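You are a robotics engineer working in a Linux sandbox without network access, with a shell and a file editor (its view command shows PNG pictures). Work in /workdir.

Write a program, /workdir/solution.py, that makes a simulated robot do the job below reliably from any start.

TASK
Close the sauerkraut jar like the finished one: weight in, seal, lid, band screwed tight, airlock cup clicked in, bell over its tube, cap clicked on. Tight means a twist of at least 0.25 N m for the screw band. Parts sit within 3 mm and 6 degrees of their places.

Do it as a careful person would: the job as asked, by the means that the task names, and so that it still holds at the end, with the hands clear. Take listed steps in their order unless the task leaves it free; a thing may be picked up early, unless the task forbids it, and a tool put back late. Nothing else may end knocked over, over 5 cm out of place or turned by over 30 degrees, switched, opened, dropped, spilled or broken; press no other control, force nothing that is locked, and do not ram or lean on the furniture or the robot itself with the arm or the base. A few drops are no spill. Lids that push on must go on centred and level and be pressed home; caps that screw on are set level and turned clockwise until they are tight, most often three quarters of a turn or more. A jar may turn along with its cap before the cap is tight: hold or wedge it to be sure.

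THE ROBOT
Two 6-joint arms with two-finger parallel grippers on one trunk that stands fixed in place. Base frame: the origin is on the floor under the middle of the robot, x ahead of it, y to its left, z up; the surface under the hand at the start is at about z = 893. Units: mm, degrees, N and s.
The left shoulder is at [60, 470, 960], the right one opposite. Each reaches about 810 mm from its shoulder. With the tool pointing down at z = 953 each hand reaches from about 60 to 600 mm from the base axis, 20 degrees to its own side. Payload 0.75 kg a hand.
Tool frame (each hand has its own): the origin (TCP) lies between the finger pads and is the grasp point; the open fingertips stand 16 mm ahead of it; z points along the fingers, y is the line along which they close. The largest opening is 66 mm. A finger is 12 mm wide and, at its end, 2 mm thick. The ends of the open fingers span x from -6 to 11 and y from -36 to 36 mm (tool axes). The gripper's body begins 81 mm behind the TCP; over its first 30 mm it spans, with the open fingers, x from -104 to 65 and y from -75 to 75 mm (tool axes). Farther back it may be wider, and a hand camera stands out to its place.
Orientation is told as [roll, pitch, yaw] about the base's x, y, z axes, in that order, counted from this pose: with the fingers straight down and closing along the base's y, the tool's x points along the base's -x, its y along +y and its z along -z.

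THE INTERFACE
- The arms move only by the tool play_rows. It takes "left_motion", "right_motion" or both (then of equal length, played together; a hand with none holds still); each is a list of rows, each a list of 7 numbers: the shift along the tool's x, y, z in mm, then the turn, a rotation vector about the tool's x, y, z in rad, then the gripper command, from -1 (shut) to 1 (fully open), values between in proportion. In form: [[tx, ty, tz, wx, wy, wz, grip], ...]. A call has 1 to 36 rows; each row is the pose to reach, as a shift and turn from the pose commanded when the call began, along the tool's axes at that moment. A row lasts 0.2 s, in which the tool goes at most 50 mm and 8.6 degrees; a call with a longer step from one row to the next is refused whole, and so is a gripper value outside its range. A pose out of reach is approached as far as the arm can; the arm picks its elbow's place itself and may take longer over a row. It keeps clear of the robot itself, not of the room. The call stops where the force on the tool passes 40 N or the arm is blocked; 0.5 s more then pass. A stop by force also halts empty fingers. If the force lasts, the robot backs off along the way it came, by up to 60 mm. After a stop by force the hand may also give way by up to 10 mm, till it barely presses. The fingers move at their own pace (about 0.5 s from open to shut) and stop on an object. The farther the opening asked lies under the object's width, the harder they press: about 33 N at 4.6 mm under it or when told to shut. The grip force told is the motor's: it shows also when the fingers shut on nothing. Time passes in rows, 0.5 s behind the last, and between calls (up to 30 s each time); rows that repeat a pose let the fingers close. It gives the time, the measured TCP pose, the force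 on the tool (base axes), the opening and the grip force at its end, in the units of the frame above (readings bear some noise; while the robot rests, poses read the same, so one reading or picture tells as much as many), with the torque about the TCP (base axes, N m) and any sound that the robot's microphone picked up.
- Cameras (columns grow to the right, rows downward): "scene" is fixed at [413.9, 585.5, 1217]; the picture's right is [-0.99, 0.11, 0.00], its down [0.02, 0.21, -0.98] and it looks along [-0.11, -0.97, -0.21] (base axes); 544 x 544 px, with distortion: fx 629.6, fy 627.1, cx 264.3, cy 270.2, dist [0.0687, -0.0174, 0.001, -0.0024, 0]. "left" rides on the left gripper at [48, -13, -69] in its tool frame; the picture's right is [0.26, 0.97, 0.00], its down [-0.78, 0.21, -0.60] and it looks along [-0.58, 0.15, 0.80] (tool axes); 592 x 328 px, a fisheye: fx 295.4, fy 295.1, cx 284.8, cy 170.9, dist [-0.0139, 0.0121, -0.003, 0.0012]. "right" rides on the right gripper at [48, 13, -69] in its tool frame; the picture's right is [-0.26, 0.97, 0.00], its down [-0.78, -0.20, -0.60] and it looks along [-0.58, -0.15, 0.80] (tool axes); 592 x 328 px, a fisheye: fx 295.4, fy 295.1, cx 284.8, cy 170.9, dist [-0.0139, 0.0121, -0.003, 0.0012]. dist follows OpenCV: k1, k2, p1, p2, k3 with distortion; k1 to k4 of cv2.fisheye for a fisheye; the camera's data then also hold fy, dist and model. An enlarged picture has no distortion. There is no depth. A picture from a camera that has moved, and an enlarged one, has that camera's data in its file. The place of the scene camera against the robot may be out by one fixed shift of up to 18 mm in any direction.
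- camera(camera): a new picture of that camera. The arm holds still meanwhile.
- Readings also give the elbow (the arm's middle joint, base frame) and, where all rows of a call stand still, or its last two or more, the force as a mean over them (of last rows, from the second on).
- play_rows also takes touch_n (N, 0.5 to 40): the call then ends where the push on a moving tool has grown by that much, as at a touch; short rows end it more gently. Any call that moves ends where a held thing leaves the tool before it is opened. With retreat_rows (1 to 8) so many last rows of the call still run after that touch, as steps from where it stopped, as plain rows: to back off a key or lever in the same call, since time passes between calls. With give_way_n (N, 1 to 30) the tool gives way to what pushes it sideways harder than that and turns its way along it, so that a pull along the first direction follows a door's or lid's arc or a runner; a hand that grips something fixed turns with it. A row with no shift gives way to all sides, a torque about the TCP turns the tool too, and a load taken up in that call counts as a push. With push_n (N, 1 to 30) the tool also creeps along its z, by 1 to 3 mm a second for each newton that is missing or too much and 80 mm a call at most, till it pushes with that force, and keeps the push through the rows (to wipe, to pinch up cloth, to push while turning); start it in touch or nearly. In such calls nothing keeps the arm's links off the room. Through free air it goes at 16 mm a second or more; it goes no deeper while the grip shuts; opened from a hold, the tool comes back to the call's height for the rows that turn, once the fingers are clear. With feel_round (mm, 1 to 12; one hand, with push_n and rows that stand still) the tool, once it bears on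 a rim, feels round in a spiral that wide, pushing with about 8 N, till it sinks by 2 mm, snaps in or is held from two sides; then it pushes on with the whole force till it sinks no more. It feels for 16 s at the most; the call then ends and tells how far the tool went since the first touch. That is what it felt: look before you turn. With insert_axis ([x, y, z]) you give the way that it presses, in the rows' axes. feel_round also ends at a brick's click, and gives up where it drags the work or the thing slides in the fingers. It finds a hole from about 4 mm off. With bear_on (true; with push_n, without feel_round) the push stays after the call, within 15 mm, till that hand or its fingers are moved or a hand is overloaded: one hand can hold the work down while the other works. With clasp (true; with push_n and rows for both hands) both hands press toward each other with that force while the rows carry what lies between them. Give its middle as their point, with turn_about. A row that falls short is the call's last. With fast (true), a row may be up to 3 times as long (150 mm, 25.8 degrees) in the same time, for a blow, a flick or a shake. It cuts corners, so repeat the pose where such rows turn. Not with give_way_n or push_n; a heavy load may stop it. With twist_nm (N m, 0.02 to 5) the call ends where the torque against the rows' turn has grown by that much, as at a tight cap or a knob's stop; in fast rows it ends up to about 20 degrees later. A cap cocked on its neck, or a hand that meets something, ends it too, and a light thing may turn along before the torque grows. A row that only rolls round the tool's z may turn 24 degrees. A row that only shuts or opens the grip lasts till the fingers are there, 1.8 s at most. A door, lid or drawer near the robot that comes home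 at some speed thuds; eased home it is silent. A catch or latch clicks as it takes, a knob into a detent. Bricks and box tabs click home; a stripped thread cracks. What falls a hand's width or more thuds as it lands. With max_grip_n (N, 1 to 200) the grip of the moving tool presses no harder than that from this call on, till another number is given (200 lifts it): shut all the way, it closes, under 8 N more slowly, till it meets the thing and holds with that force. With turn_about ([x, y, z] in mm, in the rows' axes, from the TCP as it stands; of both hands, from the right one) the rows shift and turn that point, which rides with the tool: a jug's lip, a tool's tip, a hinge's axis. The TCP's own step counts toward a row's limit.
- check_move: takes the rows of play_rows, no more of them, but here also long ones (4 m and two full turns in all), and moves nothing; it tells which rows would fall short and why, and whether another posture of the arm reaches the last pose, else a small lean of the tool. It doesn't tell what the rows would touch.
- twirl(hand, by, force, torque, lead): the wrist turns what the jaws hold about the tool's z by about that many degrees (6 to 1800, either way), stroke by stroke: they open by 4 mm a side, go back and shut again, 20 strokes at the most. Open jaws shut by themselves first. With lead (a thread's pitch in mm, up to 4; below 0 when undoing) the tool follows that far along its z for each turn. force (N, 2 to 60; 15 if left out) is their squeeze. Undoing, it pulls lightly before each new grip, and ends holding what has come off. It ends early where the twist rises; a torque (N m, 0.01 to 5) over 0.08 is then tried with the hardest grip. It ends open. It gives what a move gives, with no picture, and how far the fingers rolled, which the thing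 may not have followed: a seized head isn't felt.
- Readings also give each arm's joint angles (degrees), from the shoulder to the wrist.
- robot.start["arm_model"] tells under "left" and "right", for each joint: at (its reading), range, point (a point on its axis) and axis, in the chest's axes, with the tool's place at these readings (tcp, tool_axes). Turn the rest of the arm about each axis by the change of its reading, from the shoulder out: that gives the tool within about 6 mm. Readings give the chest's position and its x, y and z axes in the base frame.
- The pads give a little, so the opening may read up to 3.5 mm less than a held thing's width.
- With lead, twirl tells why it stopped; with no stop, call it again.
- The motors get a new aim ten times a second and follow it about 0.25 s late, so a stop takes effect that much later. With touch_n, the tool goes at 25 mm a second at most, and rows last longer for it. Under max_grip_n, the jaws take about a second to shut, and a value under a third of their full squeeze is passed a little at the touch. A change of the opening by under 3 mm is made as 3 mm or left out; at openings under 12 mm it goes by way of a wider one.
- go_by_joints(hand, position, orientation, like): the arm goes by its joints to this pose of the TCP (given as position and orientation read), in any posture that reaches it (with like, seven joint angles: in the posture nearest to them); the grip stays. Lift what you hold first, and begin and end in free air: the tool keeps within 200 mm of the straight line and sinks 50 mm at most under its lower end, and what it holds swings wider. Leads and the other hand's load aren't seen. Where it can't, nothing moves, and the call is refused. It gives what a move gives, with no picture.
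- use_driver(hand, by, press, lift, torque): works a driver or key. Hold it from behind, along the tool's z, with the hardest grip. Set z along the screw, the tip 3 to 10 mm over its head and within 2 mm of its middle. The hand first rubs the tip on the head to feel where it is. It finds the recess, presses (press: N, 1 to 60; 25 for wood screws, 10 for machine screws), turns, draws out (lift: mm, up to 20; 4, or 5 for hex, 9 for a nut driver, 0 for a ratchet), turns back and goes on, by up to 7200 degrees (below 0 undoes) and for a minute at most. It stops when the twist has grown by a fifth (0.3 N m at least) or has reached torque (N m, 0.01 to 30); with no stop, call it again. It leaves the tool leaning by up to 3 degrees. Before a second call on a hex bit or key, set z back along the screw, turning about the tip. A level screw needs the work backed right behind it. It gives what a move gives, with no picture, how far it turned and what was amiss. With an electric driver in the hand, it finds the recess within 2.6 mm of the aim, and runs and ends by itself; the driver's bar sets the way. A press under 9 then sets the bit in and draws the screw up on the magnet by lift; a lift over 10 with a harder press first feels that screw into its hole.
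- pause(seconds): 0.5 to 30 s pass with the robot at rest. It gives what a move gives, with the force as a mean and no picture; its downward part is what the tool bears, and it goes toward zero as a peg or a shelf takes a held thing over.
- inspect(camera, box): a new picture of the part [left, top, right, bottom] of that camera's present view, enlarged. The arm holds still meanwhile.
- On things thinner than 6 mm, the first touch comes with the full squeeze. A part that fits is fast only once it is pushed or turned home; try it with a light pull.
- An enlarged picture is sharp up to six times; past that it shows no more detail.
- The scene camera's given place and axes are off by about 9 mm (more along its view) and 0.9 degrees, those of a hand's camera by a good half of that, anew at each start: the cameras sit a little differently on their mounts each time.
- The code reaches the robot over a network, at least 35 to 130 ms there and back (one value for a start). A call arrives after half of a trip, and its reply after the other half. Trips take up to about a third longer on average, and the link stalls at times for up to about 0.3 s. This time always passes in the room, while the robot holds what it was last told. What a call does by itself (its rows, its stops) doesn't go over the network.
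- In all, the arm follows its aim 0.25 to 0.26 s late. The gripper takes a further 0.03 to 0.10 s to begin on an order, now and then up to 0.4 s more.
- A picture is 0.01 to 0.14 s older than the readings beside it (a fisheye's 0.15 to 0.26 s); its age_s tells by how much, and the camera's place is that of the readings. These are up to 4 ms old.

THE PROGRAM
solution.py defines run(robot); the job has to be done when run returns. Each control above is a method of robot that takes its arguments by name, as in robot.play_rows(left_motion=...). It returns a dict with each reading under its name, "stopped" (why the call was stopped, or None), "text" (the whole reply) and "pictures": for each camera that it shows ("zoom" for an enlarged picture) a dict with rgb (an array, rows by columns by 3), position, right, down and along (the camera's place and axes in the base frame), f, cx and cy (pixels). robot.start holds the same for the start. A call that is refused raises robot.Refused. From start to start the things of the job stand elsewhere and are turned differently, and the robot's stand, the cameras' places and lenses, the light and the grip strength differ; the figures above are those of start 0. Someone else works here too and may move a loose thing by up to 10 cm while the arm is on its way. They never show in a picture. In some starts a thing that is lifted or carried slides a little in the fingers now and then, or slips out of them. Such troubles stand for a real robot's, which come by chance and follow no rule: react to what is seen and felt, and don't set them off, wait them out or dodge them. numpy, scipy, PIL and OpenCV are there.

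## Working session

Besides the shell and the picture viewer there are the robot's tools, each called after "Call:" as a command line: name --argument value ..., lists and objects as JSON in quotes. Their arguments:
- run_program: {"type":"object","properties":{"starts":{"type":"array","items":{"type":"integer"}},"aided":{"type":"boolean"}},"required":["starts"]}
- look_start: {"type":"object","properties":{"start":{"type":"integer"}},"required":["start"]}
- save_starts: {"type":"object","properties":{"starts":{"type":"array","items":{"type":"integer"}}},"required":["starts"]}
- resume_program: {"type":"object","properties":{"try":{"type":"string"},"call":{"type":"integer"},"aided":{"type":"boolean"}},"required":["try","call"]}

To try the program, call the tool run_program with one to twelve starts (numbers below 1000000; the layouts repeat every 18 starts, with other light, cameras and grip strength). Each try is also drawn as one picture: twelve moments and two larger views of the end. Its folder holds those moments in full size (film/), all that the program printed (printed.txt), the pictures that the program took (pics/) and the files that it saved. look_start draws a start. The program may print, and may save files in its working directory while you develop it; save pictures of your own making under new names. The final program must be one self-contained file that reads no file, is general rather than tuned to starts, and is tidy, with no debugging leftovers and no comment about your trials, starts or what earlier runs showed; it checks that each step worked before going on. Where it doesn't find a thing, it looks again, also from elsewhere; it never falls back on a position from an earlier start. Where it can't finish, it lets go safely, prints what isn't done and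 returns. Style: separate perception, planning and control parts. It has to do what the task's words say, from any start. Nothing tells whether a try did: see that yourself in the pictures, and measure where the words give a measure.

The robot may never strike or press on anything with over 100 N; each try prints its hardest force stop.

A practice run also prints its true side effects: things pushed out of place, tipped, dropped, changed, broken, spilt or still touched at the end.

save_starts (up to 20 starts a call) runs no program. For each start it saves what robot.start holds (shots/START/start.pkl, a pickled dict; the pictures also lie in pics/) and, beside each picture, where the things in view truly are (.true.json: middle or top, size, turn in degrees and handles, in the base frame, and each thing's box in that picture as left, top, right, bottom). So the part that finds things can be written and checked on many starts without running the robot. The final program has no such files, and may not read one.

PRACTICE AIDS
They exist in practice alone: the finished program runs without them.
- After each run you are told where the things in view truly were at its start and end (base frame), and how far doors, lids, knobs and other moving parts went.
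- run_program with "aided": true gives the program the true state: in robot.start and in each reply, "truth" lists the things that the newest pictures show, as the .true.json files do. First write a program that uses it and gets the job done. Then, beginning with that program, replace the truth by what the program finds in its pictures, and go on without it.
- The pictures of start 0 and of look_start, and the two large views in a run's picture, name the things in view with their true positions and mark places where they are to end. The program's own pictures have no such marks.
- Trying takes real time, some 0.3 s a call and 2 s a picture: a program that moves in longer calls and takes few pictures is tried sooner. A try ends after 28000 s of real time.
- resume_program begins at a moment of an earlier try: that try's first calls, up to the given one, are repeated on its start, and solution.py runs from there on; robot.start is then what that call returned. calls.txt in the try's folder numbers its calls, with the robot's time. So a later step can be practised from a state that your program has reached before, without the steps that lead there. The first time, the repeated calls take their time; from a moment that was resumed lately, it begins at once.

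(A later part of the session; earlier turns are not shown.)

View /workdir/runs/002_start1/pics/000_scene.png

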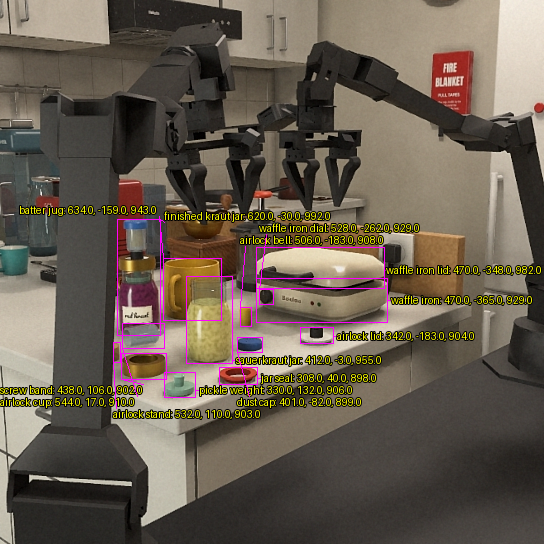

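```bash
cd /workdir; cat > tab.py <<'E'
import pickle,json,sys,glob
import numpy as np
names=["sauerkraut jar","pickle weight","jar seal","airlock lid","screw band","airlock cup","airlock bell","dust cap","airlock stand","finished kraut jar","batter jug","waffle iron"]
for s in range(18):
    st=pickle.load(open(f'shots/{s}/start.pkl','rb'))
    T={}
    for f in glob.glob(f'shots/{s}/pics/*.true.json'):
        for t in json.load(open(f))['things']: T[t['name']]=t
    p=st['pictures']['scene']
    print('== start',s,'scene',p['position'],p['along'],p['f'],p['rgb'].shape,'L',st['left_position'],'R',st['right_position'], st['pictures']['left']['f'],st['pictures']['left']['rgb'].shape, st['chest position'])
    for n in names:
        if n in T: print('   ',n,T[n]['centre'],T[n]['size'],T[n]['yaw'],T[n]['tilt'],T[n]['foot_top_z'])
    print('    other',[n for n in T if n not in names])
E
python3 tab.py; python3 -c "
import cv2,scipy,numpy,PIL;print(cv2.__version__,scipy.__version__,numpy.__version__,PIL.__version__)
import importlib
for m in ['matplotlib','sklearn','skimage','torch','numba']:
    try: importlib.import_module(m);print(m)
    except Exception as e: print('no',m)
"
```

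```text
== start 0 scene [ 413.9  585.5 1217. ] [-0.1069 -0.9723 -0.2081] 629.6 (544, 544, 3) L [280.4, 70.6, 1145.3] R [308.9, -172.2, 1146.4] 295.4 (328, 592, 3) [0.0, -0.0, 960.1]
    sauerkraut jar [480.0, -112.0, 955.0] [70.0, 70.0, 125.0] 111.0 0 [893.0, 1018.0]
    pickle weight [347.0, -34.0, 906.0] [41.0, 41.0, 26.0] 177.0 0 [893.0, 919.0]
    jar seal [332.0, -145.0, 898.0] [54.0, 54.0, 10.0] -82.0 0 [893.0, 902.0]
    airlock lid [413.0, -291.0, 904.0] [54.0, 54.0, 22.0] 121.0 0 [893.0, 915.0]
    screw band [455.0, 27.0, 902.0] [62.0, 62.0, 19.0] 176.0 0 [893.0, 912.0]
    airlock cup [546.0, -32.0, 910.0] [34.0, 34.0, 65.0] 84.0 90 [893.0, 927.0]
    airlock bell [407.0, -53.0, 908.0] [21.0, 21.0, 31.0] 25.0 0 [893.0, 924.0]
    dust cap [414.0, -195.0, 899.0] [40.0, 40.0, 12.0] 171.0 0 [893.0, 905.0]
    airlock stand [532.0, 10.0, 903.0] [48.0, 48.0, 21.0] 180.0 0 [893.0, 914.0]
    finished kraut jar [620.0, -130.0, 992.0] [70.0, 70.0, 197.0] -135.0 0 [893.0, 1090.0]
    batter jug [634.0, -259.0, 943.0] [145.0, 112.0, 100.0] 110.0 0 [893.0, 993.0]
    waffle iron [470.0, -466.0, 929.0] [216.0, 189.0, 72.0] 180.0 0 [893.0, 965.0]
    other ['waffle iron lid', 'waffle iron dial']
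== start 1 scene [-404.7  763.6 1258. ] [ 0.6654 -0.7227 -0.187 ] 741.5 (544, 544, 3) L [263.8, 118.9, 1146.1] R [269.7, -103.7, 1145.6] 295.4 (328, 592, 3) [0.1, -0.1, 960.0]
    sauerkraut jar [412.0, -3.0, 955.0] [70.0, 70.0, 125.0] 83.0 0 [893.0, 1018.0]
    pickle weight [330.0, 132.0, 906.0] [41.0, 41.0, 26.0] -16.0 0 [893.0, 919.0]
    jar seal [308.0, 40.0, 898.0] [54.0, 54.0, 10.0] 1.0 0 [893.0, 902.0]
    airlock lid [342.0, -183.0, 904.0] [54.0, 54.0, 22.0] -178.0 0 [893.0, 915.0]
    screw band [438.0, 106.0, 902.0] [62.0, 62.0, 19.0] 167.0 0 [893.0, 912.0]
    airlock cup [544.0, 17.0, 910.0] [34.0, 34.0, 65.0] -14.0 90 [886.0, 934.0]
    airlock bell [506.0, -183.0, 908.0] [21.0, 21.0, 31.0] -15.0 0 [893.0, 924.0]
    dust cap [401.0, -82.0, 899.0] [40.0, 40.0, 12.0] -171.0 0 [893.0, 905.0]
    airlock stand [532.0, 110.0, 903.0] [48.0, 48.0, 21.0] -180.0 0 [893.0, 914.0]
    finished kraut jar [620.0, -30.0, 992.0] [70.0, 70.0, 197.0] -135.0 0 [893.0, 1090.0]
    batter jug [634.0, -159.0, 943.0] [145.0, 112.0, 100.0] 110.0 0 [893.0, 993.0]
    waffle iron [470.0, -365.0, 929.0] [216.0, 189.0, 72.0] -180.0 0 [893.0, 965.0]
    other ['waffle iron lid', 'waffle iron dial']
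== start 2 scene [ 339.  -675.  1207.4] [ 0.0799  0.9806 -0.1787] 693.3 (544, 544, 3) L [283.5, 212.1, 1145.8] R [281.5, -62.9, 1143.7] 295.4 (328, 592, 3) [0.2, -0.0, 960.0]
    sauerkraut jar [474.0, 123.0, 955.0] [70.0, 70.0, 125.0] -103.0 0 [893.0, 1018.0]
    pickle weight [414.0, 32.0, 906.0] [41.0, 41.0, 26.0] 76.0 0 [893.0, 919.0]
    jar seal [445.0, -48.0, 898.0] [54.0, 54.0, 10.0] -55.0 0 [893.0, 902.0]
    airlock lid [629.0, -13.0, 904.0] [54.0, 54.0, 22.0] 102.0 0 [893.0, 915.0]
    screw band [370.0, 182.0, 902.0] [62.0, 62.0, 19.0] -134.0 0 [893.0, 912.0]
    airlock cup [578.0, 337.0, 910.0] [34.0, 34.0, 65.0] -103.0 90 [887.0, 933.0]
    airlock bell [347.0, 107.0, 908.0] [21.0, 21.0, 31.0] 0.0 0 [893.0, 924.0]
    dust cap [499.0, 21.0, 899.0] [40.0, 40.0, 12.0] -137.0 0 [893.0, 905.0]
    airlock stand [440.0, 242.0, 903.0] [48.0, 48.0, 21.0] -135.0 0 [893.0, 914.0]
    finished kraut jar [601.0, 205.0, 992.0] [70.0, 70.0, 197.0] -90.0 0 [893.0, 1090.0]
    other []
== start 3 scene [-234.6  470.6 1322.5] [ 0.7614 -0.5248 -0.3807] 741.5 (544, 544, 3) L [284.1, 211.1, 1146.3] R [279.3, -73.5, 1145.5] 295.4 (328, 592, 3) [0.1, 0.1, 960.0]
    sauerkraut jar [422.0, 113.0, 955.0] [70.0, 70.0, 125.0] -100.0 0 [893.0, 1018.0]
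    pickle weight [326.0, 250.0, 906.0] [41.0, 41.0, 26.0] -129.0 0 [893.0, 919.0]
    jar seal [331.0, 138.0, 898.0] [54.0, 54.0, 10.0] -113.0 0 [893.0, 902.0]
    airlock lid [383.0, -54.0, 904.0] [54.0, 54.0, 22.0] -52.0 0 [893.0, 915.0]
    screw band [441.0, 209.0, 902.0] [62.0, 62.0, 19.0] -158.0 0 [893.0, 912.0]
    airlock cup [660.0, 183.0, 910.0] [34.0, 34.0, 65.0] -98.0 90 [886.0, 934.0]
    airlock bell [478.0, -59.0, 908.0] [21.0, 21.0, 31.0] 94.0 0 [893.0, 924.0]
    dust cap [427.0, 27.0, 899.0] [40.0, 40.0, 12.0] 156.0 0 [893.0, 905.0]
    airlock stand [532.0, 210.0, 903.0] [48.0, 48.0, 21.0] -180.0 0 [893.0, 914.0]
    finished kraut jar [620.0, 70.0, 992.0] [70.0, 70.0, 197.0] -135.0 0 [893.0, 1090.0]
    batter jug [634.0, -59.0, 943.0] [145.0, 112.0, 100.0] 110.0 0 [893.0, 993.0]
    waffle iron [470.0, -265.0, 929.0] [216.0, 189.0, 72.0] -180.0 0 [893.0, 965.0]
    other ['waffle iron lid', 'waffle iron dial']
== start 4 scene [-174.6  519.3 1237.8] [ 0.6776 -0.6849 -0.2678] 630.6 (544, 544, 3) L [280.6, 216.1, 1145.7] R [300.9, -470.8, 1157.1] 295.4 (328, 592, 3) [0.1, -0.2, 960.0]
    sauerkraut jar [442.0, 103.0, 955.0] [70.0, 70.0, 125.0] -153.0 0 [893.0, 1018.0]
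    pickle weight [331.0, 58.0, 906.0] [41.0, 41.0, 26.0] -137.0 0 [893.0, 919.0]
    jar seal [337.0, 182.0, 898.0] [54.0, 54.0, 10.0] 14.0 0 [893.0, 902.0]
    airlock lid [380.0, -105.0, 904.0] [54.0, 54.0, 22.0] -93.0 0 [893.0, 915.0]
    screw band [455.0, 211.0, 902.0] [62.0, 62.0, 19.0] -173.0 0 [893.0, 912.0]
    airlock cup [555.0, 175.0, 910.0] [34.0, 34.0, 65.0] 110.0 90 [892.0, 928.0]
    airlock bell [375.0, -8.0, 908.0] [21.0, 21.0, 31.0] -175.0 0 [893.0, 924.0]
    dust cap [490.0, 8.0, 899.0] [40.0, 40.0, 12.0] 25.0 0 [893.0, 905.0]
    airlock stand [532.0, 210.0, 903.0] [48.0, 48.0, 21.0] -180.0 0 [893.0, 914.0]
    finished kraut jar [620.0, 70.0, 992.0] [70.0, 70.0, 197.0] -135.0 0 [893.0, 1090.0]
    waffle iron [470.0, -265.0, 929.0] [216.0, 189.0, 72.0] -180.0 0 [893.0, 965.0]
    other ['waffle iron lid', 'vacuum pump knob', 'vacuum canister lid', 'waffle iron dial']
== start 5 scene [  34.7  958.4 1499.8] [ 0.2931 -0.8714 -0.3933] 741.5 (544, 544, 3) L [272.7, 96.4, 1144.5] R [272.2, -96.8, 1144.7] 295.4 (328, 592, 3) [0.2, 0.1, 960.0]
    sauerkraut jar [460.0, 11.0, 955.0] [70.0, 70.0, 125.0] -116.0 0 [893.0, 1018.0]
    pickle weight [306.0, 134.0, 906.0] [41.0, 41.0, 26.0] 66.0 0 [893.0, 919.0]
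    jar seal [334.0, 40.0, 898.0] [54.0, 54.0, 10.0] 30.0 0 [893.0, 902.0]
    airlock lid [360.0, -45.0, 904.0] [54.0, 54.0, 22.0] 174.0 0 [893.0, 915.0]
    screw band [439.0, 126.0, 902.0] [62.0, 62.0, 19.0] -35.0 0 [893.0, 912.0]
    airlock cup [613.0, 98.0, 910.0] [34.0, 34.0, 65.0] -17.0 90 [887.0, 933.0]
    airlock bell [473.0, -174.0, 908.0] [21.0, 21.0, 31.0] 69.0 0 [893.0, 924.0]
    dust cap [439.0, -88.0, 899.0] [40.0, 40.0, 12.0] 178.0 0 [893.0, 905.0]
    airlock stand [532.0, 110.0, 903.0] [48.0, 48.0, 21.0] -180.0 0 [893.0, 914.0]
    finished kraut jar [620.0, -30.0, 992.0] [70.0, 70.0, 197.0] -135.0 0 [893.0, 1090.0]
    batter jug [634.0, -159.0, 943.0] [145.0, 112.0, 100.0] 110.0 0 [893.0, 993.0]
    waffle iron [470.0, -365.0, 929.0] [216.0, 189.0, 72.0] -180.0 0 [893.0, 965.0]
    other ['waffle iron lid', 'waffle iron dial']
== start 6 scene [ 709.9 1134.9 1576.6] [-0.2532 -0.8907 -0.3775] 741.5 (544, 544, 3) L [300.6, 470.0, 1156.7] R [270.3, -228.3, 1147.0] 295.4 (328, 592, 3) [0.0, 0.1, 960.0]
    sauerkraut jar [457.0, -93.0, 955.0] [70.0, 70.0, 125.0] -146.0 0 [893.0, 1018.0]
    pickle weight [366.0, -14.0, 906.0] [41.0, 41.0, 26.0] -95.0 0 [893.0, 919.0]
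    jar seal [487.0, -275.0, 898.0] [54.0, 54.0, 10.0] -126.0 0 [893.0, 902.0]
    airlock lid [349.0, -204.0, 904.0] [54.0, 54.0, 22.0] -128.0 0 [893.0, 915.0]
    screw band [671.0, -5.0, 902.0] [62.0, 62.0, 19.0] -95.0 0 [893.0, 912.0]
    airlock cup [439.0, 18.0, 910.0] [34.0, 34.0, 65.0] -171.0 90 [893.0, 927.0]
    airlock bell [384.0, -320.0, 908.0] [21.0, 21.0, 31.0] 141.0 0 [893.0, 924.0]
    dust cap [503.0, -178.0, 899.0] [40.0, 40.0, 12.0] -180.0 0 [893.0, 905.0]
    airlock stand [532.0, 10.0, 903.0] [48.0, 48.0, 21.0] -180.0 0 [893.0, 914.0]
    finished kraut jar [620.0, -130.0, 992.0] [70.0, 70.0, 197.0] -135.0 0 [893.0, 1090.0]
    batter jug [634.0, -259.0, 943.0] [145.0, 112.0, 100.0] 110.0 0 [893.0, 993.0]
    waffle iron [470.0, -465.0, 929.0] [216.0, 189.0, 72.0] -180.0 0 [893.0, 965.0]
    other ['waffle iron lid', 'waffle iron dial']
== start 7 scene [-660.6  434.8 1364.6] [ 0.9274 -0.282  -0.2456] 741.5 (544, 544, 3) L [310.3, 281.0, 1178.0] R [300.7, -469.6, 1157.3] 295.4 (328, 592, 3) [-0.2, 0.1, 959.8]
    sauerkraut jar [474.0, 109.0, 955.0] [70.0, 70.0, 125.0] -125.0 0 [893.0, 1018.0]
    pickle weight [647.0, 173.0, 906.0] [41.0, 41.0, 26.0] 37.0 0 [893.0, 919.0]
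    jar seal [366.0, 128.0, 898.0] [54.0, 54.0, 10.0] 177.0 0 [893.0, 902.0]
    airlock lid [335.0, 11.0, 904.0] [54.0, 54.0, 22.0] -176.0 0 [893.0, 915.0]
    screw band [443.0, 210.0, 902.0] [62.0, 62.0, 19.0] -95.0 0 [893.0, 912.0]
    airlock cup [535.0, 252.0, 910.0] [34.0, 34.0, 65.0] -112.0 90 [893.0, 927.0]
    airlock bell [319.0, 210.0, 908.0] [21.0, 21.0, 31.0] 29.0 0 [893.0, 924.0]
    dust cap [426.0, 20.0, 899.0] [40.0, 40.0, 12.0] -178.0 0 [893.0, 905.0]
    airlock stand [532.0, 210.0, 903.0] [48.0, 48.0, 21.0] 180.0 0 [893.0, 914.0]
    finished kraut jar [620.0, 70.0, 992.0] [70.0, 70.0, 197.0] -135.0 0 [893.0, 1090.0]
    waffle iron [470.0, -265.0, 929.0] [216.0, 189.0, 72.0] -180.0 0 [893.0, 965.0]
    other ['waffle iron lid', 'vacuum pump knob', 'vacuum canister lid', 'waffle iron dial']
== start 8 scene [-306.2  329.8 1285.4] [ 0.825  -0.4935 -0.2752] 550.1 (544, 544, 3) L [286.6, 208.6, 1145.4] R [300.8, -470.5, 1157.2] 295.4 (328, 592, 3) [0.2, 0.0, 960.1]
    sauerkraut jar [462.0, 98.0, 955.0] [70.0, 70.0, 125.0] -111.0 0 [893.0, 1018.0]
    pickle weight [331.0, 27.0, 906.0] [41.0, 41.0, 26.0] 158.0 0 [893.0, 919.0]
    jar seal [444.0, -102.0, 898.0] [54.0, 54.0, 10.0] -26.0 0 [893.0, 902.0]
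    airlock lid [331.0, 162.0, 904.0] [54.0, 54.0, 22.0] -12.0 0 [893.0, 915.0]
    screw band [438.0, 212.0, 902.0] [62.0, 62.0, 19.0] -171.0 0 [893.0, 912.0]
    airlock cup [599.0, 170.0, 910.0] [34.0, 34.0, 65.0] -178.0 90 [893.0, 927.0]
    airlock bell [348.0, 222.0, 908.0] [21.0, 21.0, 31.0] -174.0 0 [893.0, 924.0]
    dust cap [681.0, 175.0, 899.0] [40.0, 40.0, 12.0] -132.0 0 [893.0, 905.0]
    airlock stand [532.0, 210.0, 903.0] [48.0, 48.0, 21.0] -180.0 0 [893.0, 914.0]
    finished kraut jar [620.0, 70.0, 992.0] [70.0, 70.0, 197.0] -135.0 0 [893.0, 1090.0]
    waffle iron [470.0, -265.0, 929.0] [216.0, 189.0, 72.0] -180.0 0 [893.0, 965.0]
    other ['waffle iron lid', 'vacuum pump knob', 'vacuum canister lid', 'waffle iron dial']
== start 9 scene [ 126.5  773.6 1315.3] [ 0.4316 -0.8421 -0.3233] 736.4 (544, 544, 3) L [259.5, 128.1, 1145.4] R [275.1, -88.9, 1144.6] 295.4 (328, 592, 3) [-0.0, -0.1, 960.0]
    sauerkraut jar [468.0, 99.0, 955.0] [70.0, 70.0, 125.0] -130.0 0 [893.0, 1018.0]
    pickle weight [340.0, 225.0, 906.0] [41.0, 41.0, 26.0] 132.0 0 [893.0, 919.0]
    jar seal [413.0, -94.0, 898.0] [54.0, 54.0, 10.0] -167.0 0 [893.0, 902.0]
    airlock lid [361.0, 27.0, 904.0] [54.0, 54.0, 22.0] 37.0 0 [893.0, 915.0]
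    screw band [434.0, 218.0, 902.0] [62.0, 62.0, 19.0] 137.0 0 [893.0, 912.0]
    airlock cup [652.0, 174.0, 910.0] [34.0, 34.0, 65.0] -31.0 90 [893.0, 927.0]
    airlock bell [327.0, -95.0, 908.0] [21.0, 21.0, 31.0] 168.0 0 [893.0, 924.0]
    dust cap [458.0, 9.0, 899.0] [40.0, 40.0, 12.0] -173.0 0 [893.0, 905.0]
    airlock stand [532.0, 210.0, 903.0] [48.0, 48.0, 21.0] -180.0 0 [893.0, 914.0]
    finished kraut jar [620.0, 70.0, 992.0] [70.0, 70.0, 197.0] -135.0 0 [893.0, 1090.0]
    batter jug [634.0, -59.0, 943.0] [145.0, 112.0, 100.0] 110.0 0 [893.0, 993.0]
    waffle iron [470.0, -265.0, 929.0] [216.0, 189.0, 72.0] -180.0 0 [893.0, 965.0]
    other ['waffle iron lid', 'waffle iron dial']
== start 10 scene [ -97.1 1393.  1358.5] [ 0.3017 -0.9351 -0.1862] 741.5 (544, 544, 3) L [274.5, 89.9, 1145.5] R [261.4, -124.3, 1145.9] 295.4 (328, 592, 3) [-0.0, 0.0, 959.8]
    sauerkraut jar [380.0, 34.0, 955.0] [70.0, 70.0, 125.0] -81.0 0 [893.0, 1018.0]
    pickle weight [312.0, 118.0, 906.0] [41.0, 41.0, 26.0] -121.0 0 [893.0, 919.0]
    jar seal [496.0, -176.0, 898.0] [54.0, 54.0, 10.0] 155.0 0 [893.0, 902.0]
    airlock lid [617.0, 68.0, 904.0] [54.0, 54.0, 22.0] -172.0 0 [893.0, 915.0]
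    screw band [497.0, -29.0, 902.0] [62.0, 62.0, 19.0] 111.0 0 [893.0, 912.0]
    airlock cup [400.0, 126.0, 910.0] [34.0, 34.0, 65.0] 97.0 90 [891.0, 930.0]
    airlock bell [333.0, -102.0, 908.0] [21.0, 21.0, 31.0] -73.0 0 [893.0, 924.0]
    dust cap [594.0, 140.0, 899.0] [40.0, 40.0, 12.0] 171.0 0 [893.0, 905.0]
    airlock stand [532.0, 110.0, 903.0] [48.0, 48.0, 21.0] -180.0 0 [893.0, 914.0]
    finished kraut jar [620.0, -30.0, 992.0] [70.0, 70.0, 197.0] -135.0 0 [893.0, 1090.0]
    batter jug [634.0, -159.0, 943.0] [145.0, 112.0, 100.0] 110.0 0 [893.0, 993.0]
    waffle iron [470.0, -365.0, 929.0] [216.0, 189.0, 72.0] -180.0 0 [893.0, 965.0]
    other ['waffle iron lid', 'waffle iron dial']
== start 11 scene [ -13.7 1025.8 1427. ] [ 0.3095 -0.8908 -0.3328] 741.5 (544, 544, 3) L [259.2, 130.2, 1146.0] R [279.4, -71.6, 1145.6] 295.4 (328, 592, 3) [0.1, 0.1, 960.0]
    sauerkraut jar [437.0, 88.0, 955.0] [70.0, 70.0, 125.0] -8.0 0 [893.0, 1018.0]
    pickle weight [341.0, 231.0, 906.0] [41.0, 41.0, 26.0] 122.0 0 [893.0, 919.0]
    jar seal [364.0, -12.0, 898.0] [54.0, 54.0, 10.0] -28.0 0 [893.0, 902.0]
    airlock lid [329.0, 134.0, 904.0] [54.0, 54.0, 22.0] -137.0 0 [893.0, 915.0]
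    screw band [453.0, 215.0, 902.0] [62.0, 62.0, 19.0] 162.0 0 [893.0, 912.0]
    airlock cup [542.0, 168.0, 910.0] [34.0, 34.0, 65.0] 97.0 90 [887.0, 933.0]
    airlock bell [348.0, -117.0, 908.0] [21.0, 21.0, 31.0] 21.0 0 [893.0, 924.0]
    dust cap [448.0, 5.0, 899.0] [40.0, 40.0, 12.0] -176.0 0 [893.0, 905.0]
    airlock stand [532.0, 210.0, 903.0] [48.0, 48.0, 21.0] -180.0 0 [893.0, 914.0]
    finished kraut jar [620.0, 70.0, 992.0] [70.0, 70.0, 197.0] -135.0 0 [893.0, 1090.0]
    batter jug [634.0, -59.0, 943.0] [145.0, 112.0, 100.0] 110.0 0 [893.0, 993.0]
    waffle iron [470.0, -265.0, 929.0] [216.0, 189.0, 72.0] -180.0 0 [893.0, 965.0]
    other ['waffle iron lid', 'waffle iron dial']
== start 12 scene [-168.1 -502.2 1280.7] [ 0.6925  0.6521 -0.3085] 741.5 (544, 544, 3) L [265.7, 114.6, 1145.8] R [264.2, -117.6, 1145.6] 295.4 (328, 592, 3) [0.0, -0.1, 960.0]
    sauerkraut jar [446.0, 12.0, 955.0] [70.0, 70.0, 125.0] 82.0 0 [893.0, 1018.0]
    pickle weight [355.0, 102.0, 906.0] [41.0, 41.0, 26.0] -177.0 0 [893.0, 919.0]
    jar seal [348.0, -53.0, 898.0] [54.0, 54.0, 10.0] 174.0 0 [893.0, 902.0]
    airlock lid [461.0, -153.0, 904.0] [54.0, 54.0, 22.0] -159.0 0 [893.0, 915.0]
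    screw band [450.0, 129.0, 902.0] [62.0, 62.0, 19.0] 78.0 0 [893.0, 912.0]
    airlock cup [535.0, 35.0, 910.0] [34.0, 34.0, 65.0] -5.0 90 [889.0, 931.0]
    airlock bell [363.0, -187.0, 908.0] [21.0, 21.0, 31.0] 40.0 0 [893.0, 924.0]
    dust cap [458.0, -70.0, 899.0] [40.0, 40.0, 12.0] 149.0 0 [893.0, 905.0]
    airlock stand [532.0, 110.0, 903.0] [48.0, 48.0, 21.0] -180.0 0 [893.0, 914.0]
    finished kraut jar [620.0, -30.0, 992.0] [70.0, 70.0, 197.0] -135.0 0 [893.0, 1090.0]
    batter jug [634.0, -159.0, 943.0] [145.0, 112.0, 100.0] 110.0 0 [893.0, 993.0]
    waffle iron [470.0, -365.0, 929.0] [216.0, 189.0, 72.0] -180.0 0 [893.0, 965.0]
    other ['waffle iron lid', 'waffle iron dial']
== start 13 scene [ 351.8  709.1 1271.2] [ 0.061  -0.9495 -0.3077] 546.4 (544, 544, 3) L [292.6, 199.6, 1146.1] R [300.7, -470.2, 1157.1] 295.4 (328, 592, 3) [-0.0, 0.0, 960.2]
    sauerkraut jar [428.0, 112.0, 955.0] [70.0, 70.0, 125.0] 109.0 0 [893.0, 1018.0]
    pickle weight [493.0, -53.0, 906.0] [41.0, 41.0, 26.0] -89.0 0 [893.0, 919.0]
    jar seal [387.0, -97.0, 898.0] [54.0, 54.0, 10.0] 34.0 0 [893.0, 902.0]
    airlock lid [319.0, 87.0, 904.0] [54.0, 54.0, 22.0] -44.0 0 [893.0, 915.0]
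    screw band [455.0, 212.0, 902.0] [62.0, 62.0, 19.0] -168.0 0 [893.0, 912.0]
    airlock cup [630.0, 168.0, 910.0] [34.0, 34.0, 65.0] -3.0 90 [886.0, 934.0]
    airlock bell [343.0, -27.0, 908.0] [21.0, 21.0, 31.0] -2.0 0 [893.0, 924.0]
    dust cap [517.0, 16.0, 899.0] [40.0, 40.0, 12.0] 13.0 0 [893.0, 905.0]
    airlock stand [532.0, 210.0, 903.0] [48.0, 48.0, 21.0] -180.0 0 [893.0, 914.0]
    finished kraut jar [620.0, 70.0, 992.0] [70.0, 70.0, 197.0] -135.0 0 [893.0, 1090.0]
    waffle iron [470.0, -265.0, 929.0] [216.0, 189.0, 72.0] -180.0 0 [893.0, 965.0]
    other ['waffle iron lid', 'vacuum pump knob', 'vacuum canister lid', 'waffle iron dial']
== start 14 scene [-148.9 -490.  1284.8] [ 0.5602  0.7633 -0.3219] 741.5 (544, 544, 3) L [259.4, 127.1, 1146.5] R [275.8, -86.2, 1145.3] 295.4 (328, 592, 3) [-0.2, 0.1, 960.3]
    sauerkraut jar [420.0, 82.0, 955.0] [70.0, 70.0, 125.0] 88.0 0 [893.0, 1018.0]
    pickle weight [339.0, -8.0, 906.0] [41.0, 41.0, 26.0] 37.0 0 [893.0, 919.0]
    jar seal [311.0, 150.0, 898.0] [54.0, 54.0, 10.0] -153.0 0 [893.0, 902.0]
    airlock lid [449.0, -68.0, 904.0] [54.0, 54.0, 22.0] -100.0 0 [893.0, 915.0]
    screw band [410.0, 207.0, 902.0] [62.0, 62.0, 19.0] 129.0 0 [893.0, 912.0]
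    airlock cup [514.0, 79.0, 910.0] [34.0, 34.0, 65.0] 133.0 90 [893.0, 928.0]
    airlock bell [307.0, -105.0, 908.0] [21.0, 21.0, 31.0] 6.0 0 [893.0, 924.0]
    dust cap [434.0, 7.0, 899.0] [40.0, 40.0, 12.0] 177.0 0 [893.0, 905.0]
    airlock stand [532.0, 210.0, 903.0] [48.0, 48.0, 21.0] 180.0 0 [893.0, 914.0]
    finished kraut jar [620.0, 70.0, 992.0] [70.0, 70.0, 197.0] -135.0 0 [893.0, 1090.0]
    batter jug [634.0, -59.0, 943.0] [145.0, 112.0, 100.0] 110.0 0 [893.0, 993.0]
    waffle iron [470.0, -266.0, 929.0] [216.0, 189.0, 72.0] 180.0 0 [893.0, 965.0]
    other ['waffle iron lid', 'waffle iron dial']
== start 15 scene [ 125.1  979.1 1259.9] [ 0.2377 -0.9555 -0.1746] 741.5 (544, 544, 3) L [273.5, 94.6, 1145.7] R [257.5, -130.4, 1146.3] 295.4 (328, 592, 3) [0.1, -0.0, 960.0]
    sauerkraut jar [503.0, -128.0, 955.0] [70.0, 70.0, 125.0] 84.0 0 [893.0, 1018.0]
    pickle weight [488.0, -294.0, 906.0] [41.0, 41.0, 26.0] 152.0 0 [893.0, 919.0]
    jar seal [311.0, 55.0, 898.0] [54.0, 54.0, 10.0] 124.0 0 [893.0, 902.0]
    airlock lid [375.0, -223.0, 904.0] [54.0, 54.0, 22.0] -121.0 0 [893.0, 915.0]
    screw band [422.0, 41.0, 902.0] [62.0, 62.0, 19.0] -123.0 0 [893.0, 912.0]
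    airlock cup [396.0, -46.0, 910.0] [34.0, 34.0, 65.0] -107.0 90 [893.0, 927.0]
    airlock bell [514.0, -46.0, 908.0] [21.0, 21.0, 31.0] -80.0 0 [893.0, 924.0]
    dust cap [373.0, -114.0, 899.0] [40.0, 40.0, 12.0] -86.0 0 [893.0, 905.0]
    airlock stand [532.0, 10.0, 903.0] [48.0, 48.0, 21.0] -180.0 0 [893.0, 914.0]
    finished kraut jar [620.0, -130.0, 992.0] [70.0, 70.0, 197.0] -135.0 0 [893.0, 1090.0]
    other ['waffle iron lid', 'waffle iron dial']
== start 16 scene [1103.8 -260.9 1323.1] [-0.8656  0.3738 -0.3332] 716.1 (544, 544, 3) L [269.1, 106.3, 1145.1] R [304.4, -180.2, 1145.1] 295.4 (328, 592, 3) [0.1, -0.0, 960.1]
    sauerkraut jar [450.0, 5.0, 955.0] [70.0, 70.0, 125.0] -135.0 0 [893.0, 1018.0]
    pickle weight [344.0, -33.0, 906.0] [41.0, 41.0, 26.0] 85.0 0 [893.0, 919.0]
    jar seal [357.0, -101.0, 898.0] [54.0, 54.0, 10.0] 177.0 0 [893.0, 902.0]
    airlock lid [477.0, -196.0, 904.0] [54.0, 54.0, 22.0] -69.0 0 [893.0, 915.0]
    screw band [430.0, 129.0, 902.0] [62.0, 62.0, 19.0] 180.0 0 [893.0, 912.0]
    airlock cup [640.0, 147.0, 910.0] [34.0, 34.0, 65.0] 88.0 90 [891.0, 929.0]
    airlock bell [393.0, -167.0, 908.0] [21.0, 21.0, 31.0] -29.0 0 [893.0, 924.0]
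    dust cap [478.0, -85.0, 899.0] [40.0, 40.0, 12.0] -171.0 0 [893.0, 905.0]
    airlock stand [532.0, 110.0, 903.0] [48.0, 48.0, 21.0] 180.0 0 [893.0, 914.0]
    finished kraut jar [620.0, -30.0, 992.0] [70.0, 70.0, 197.0] -135.0 0 [893.0, 1090.0]
    batter jug [634.0, -159.0, 943.0] [145.0, 112.0, 100.0] 110.0 0 [893.0, 993.0]
    waffle iron [470.0, -366.0, 929.0] [216.0, 189.0, 72.0] 180.0 0 [893.0, 965.0]
    other ['waffle iron lid', 'waffle iron dial']
== start 17 scene [ 492.3  726.2 1245.7] [-0.1259 -0.9665 -0.2238] 531.6 (544, 544, 3) L [258.3, 131.7, 1169.3] R [263.6, -117.9, 1146.0] 295.4 (328, 592, 3) [0.2, 0.1, 960.2]
    sauerkraut jar [427.0, 35.0, 955.0] [70.0, 70.0, 125.0] 99.0 0 [893.0, 1018.0]
    pickle weight [504.0, -157.0, 906.0] [41.0, 41.0, 26.0] 23.0 0 [893.0, 919.0]
    jar seal [334.0, -1.0, 898.0] [54.0, 54.0, 10.0] -134.0 0 [893.0, 902.0]
    airlock lid [359.0, -136.0, 904.0] [54.0, 54.0, 22.0] 136.0 0 [893.0, 915.0]
    screw band [671.0, 75.0, 902.0] [62.0, 62.0, 19.0] -92.0 0 [893.0, 912.0]
    airlock cup [404.0, 146.0, 910.0] [34.0, 34.0, 65.0] 93.0 90 [887.0, 933.0]
    airlock bell [439.0, -238.0, 908.0] [21.0, 21.0, 31.0] -47.0 0 [893.0, 924.0]
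    dust cap [490.0, -61.0, 899.0] [40.0, 40.0, 12.0] -171.0 0 [893.0, 905.0]
    airlock stand [532.0, 110.0, 903.0] [48.0, 48.0, 21.0] 180.0 0 [893.0, 914.0]
    finished kraut jar [620.0, -30.0, 992.0] [70.0, 70.0, 197.0] -135.0 0 [893.0, 1090.0]
    batter jug [634.0, -159.0, 943.0] [145.0, 112.0, 100.0] 110.0 0 [893.0, 993.0]
    waffle iron [470.0, -366.0, 929.0] [216.0, 189.0, 72.0] 180.0 0 [893.0, 965.0]
    other ['waffle iron lid', 'waffle iron dial']
4.12.0 1.16.1 2.3.5 12.3.0
no matplotlib
no sklearn
no skimage
no torch
no numba
```

```bash
cd /workdir; mkdir -p v; python3 -c "
import pickle,numpy as np,cv2
ims=[pickle.load(open(f'shots/{s}/start.pkl','rb'))['pictures'] for s in range(18)]
for k in range(2):
    rows=[np.hstack([cv2.resize(ims[k*9+r*3+c]['scene']['rgb'],(544,544)) for c in range(3)]) for r in range(3)]
    cv2.imwrite(f'v/scene{k}.png',np.vstack(rows)[...,::-1])
rows=[np.hstack([cv2.resize(ims[r*3+c]['right']['rgb'],(592,328)) for c in range(3)]) for r in range(6)]
cv2.imwrite(f'v/right.png',np.vstack(rows)[...,::-1])
"
```

```text
(no output)
```

View /workdir/v/scene0.png

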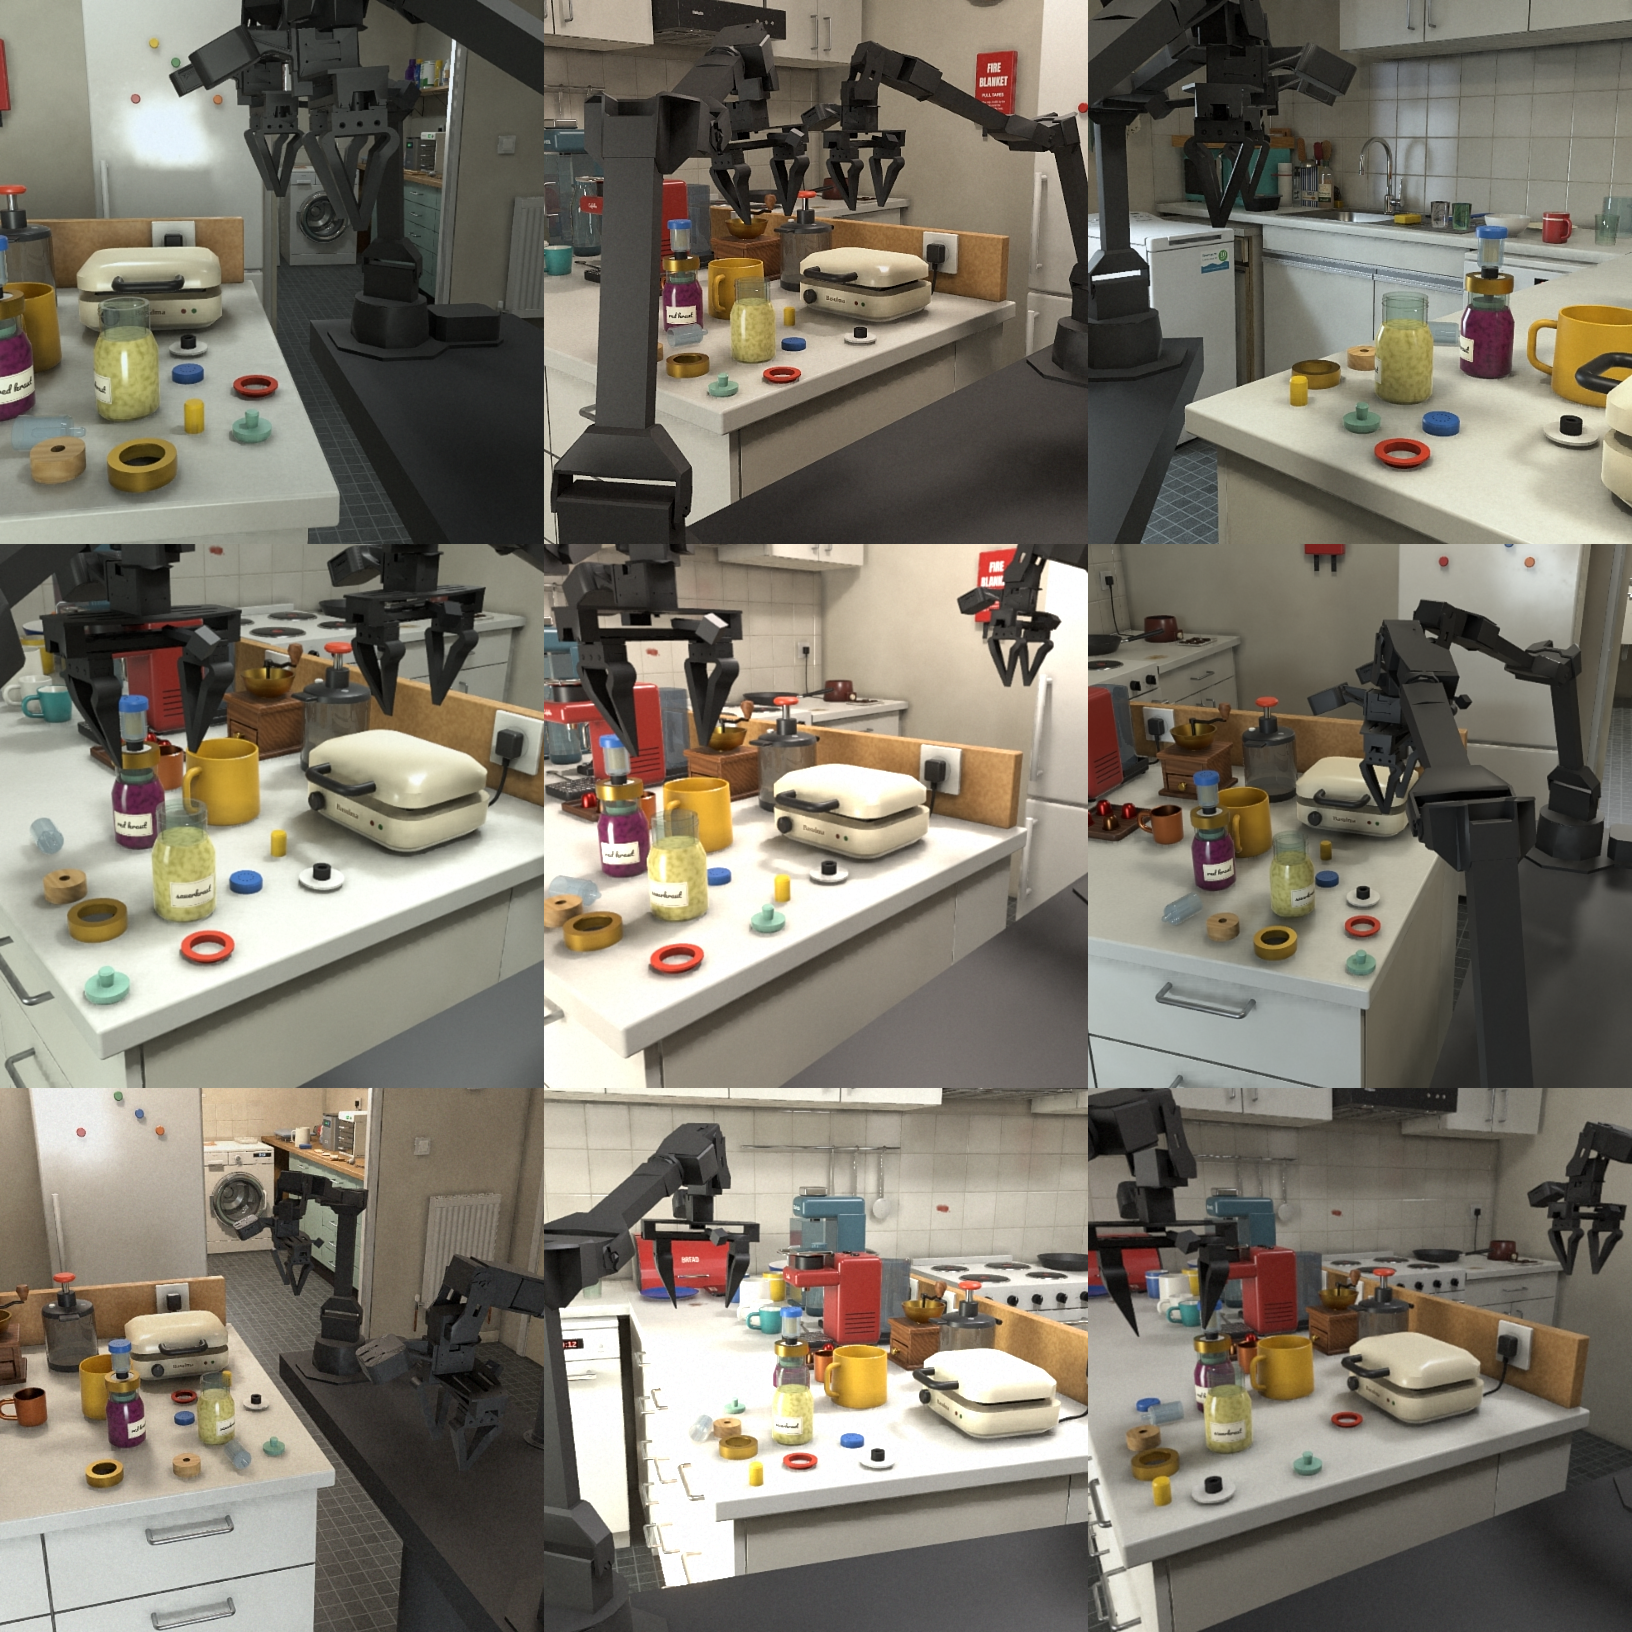

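View /workdir/v/right.png

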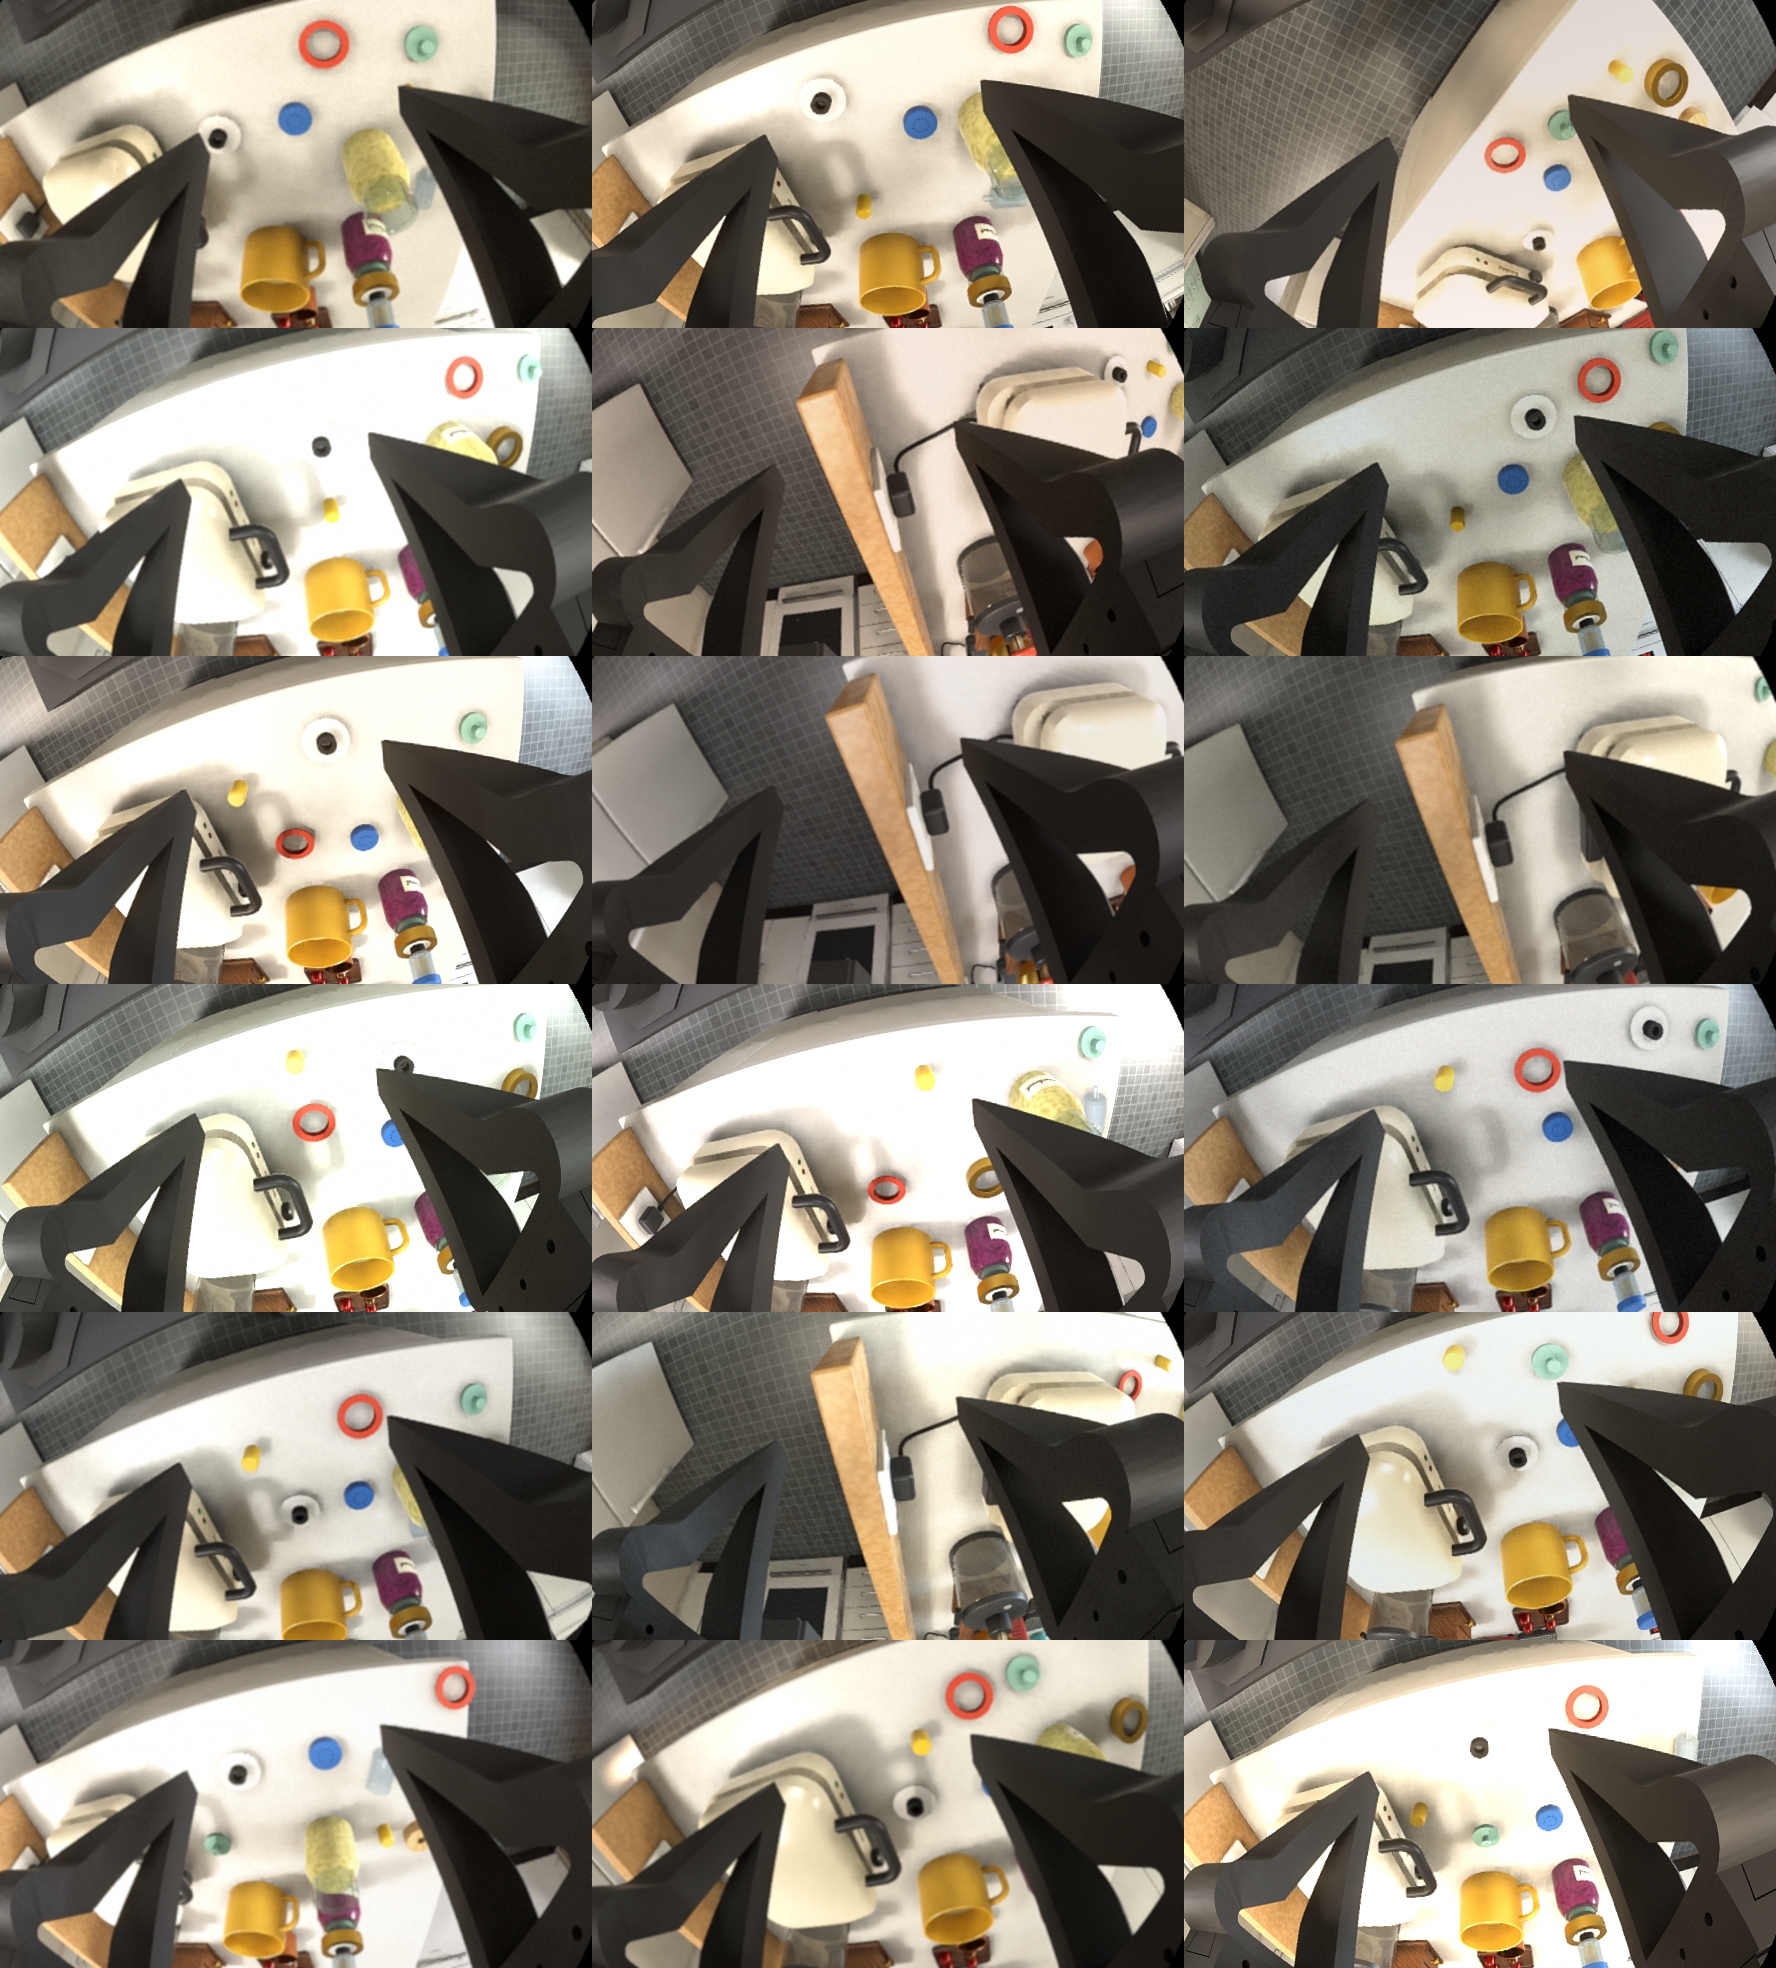

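```bash
cd /workdir; cat > solution.py <<'E'
import numpy as np, os, sys, time
def run(robot):
    print(os.getcwd(), os.listdir('.'), sys.path, [m for m in dir(robot) if not m.startswith('_')])
    try: print(os.listdir('/workdir'))
    except Exception as e: print(e)
    print({k:v for k,v in robot.start.items() if k not in('pictures','text','arm_model')})
    tr=robot.start['truth']
    import json
    things=tr['scene'] if isinstance(tr,dict) and 'scene' in tr else tr
    if isinstance(things,dict): things=things['things']
    for t in things:
        if t['name'] in ["sauerkraut jar","pickle weight","jar seal","airlock lid","screw band","airlock cup","airlock bell","dust cap","airlock stand","finished kraut jar"]:
            b=t['box']
            if isinstance(b,dict): b=b.get('scene')
            if b is None: continue
            cx,cy=(b[0]+b[2])/2,(b[1]+b[3])/2; h=max(b[2]-b[0],b[3]-b[1],80)/2+5
            if t['name']=='finished kraut jar': cy=b[1]+45; h=50
            box=[int(max(0,cx-h)),int(max(0,cy-h)),int(min(544,cx+h)),int(min(544,cy+h))]
            t0=time.time()
            try:
                r=robot.inspect(camera='scene',box=box)
                print(t['name'],box,time.time()-t0,r['text'],{k:(v if k!='rgb' else v.shape) for k,v in r['pictures']['zoom'].items()})
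            except Exception as e: print(e)
E
```

```text
(no output)
```

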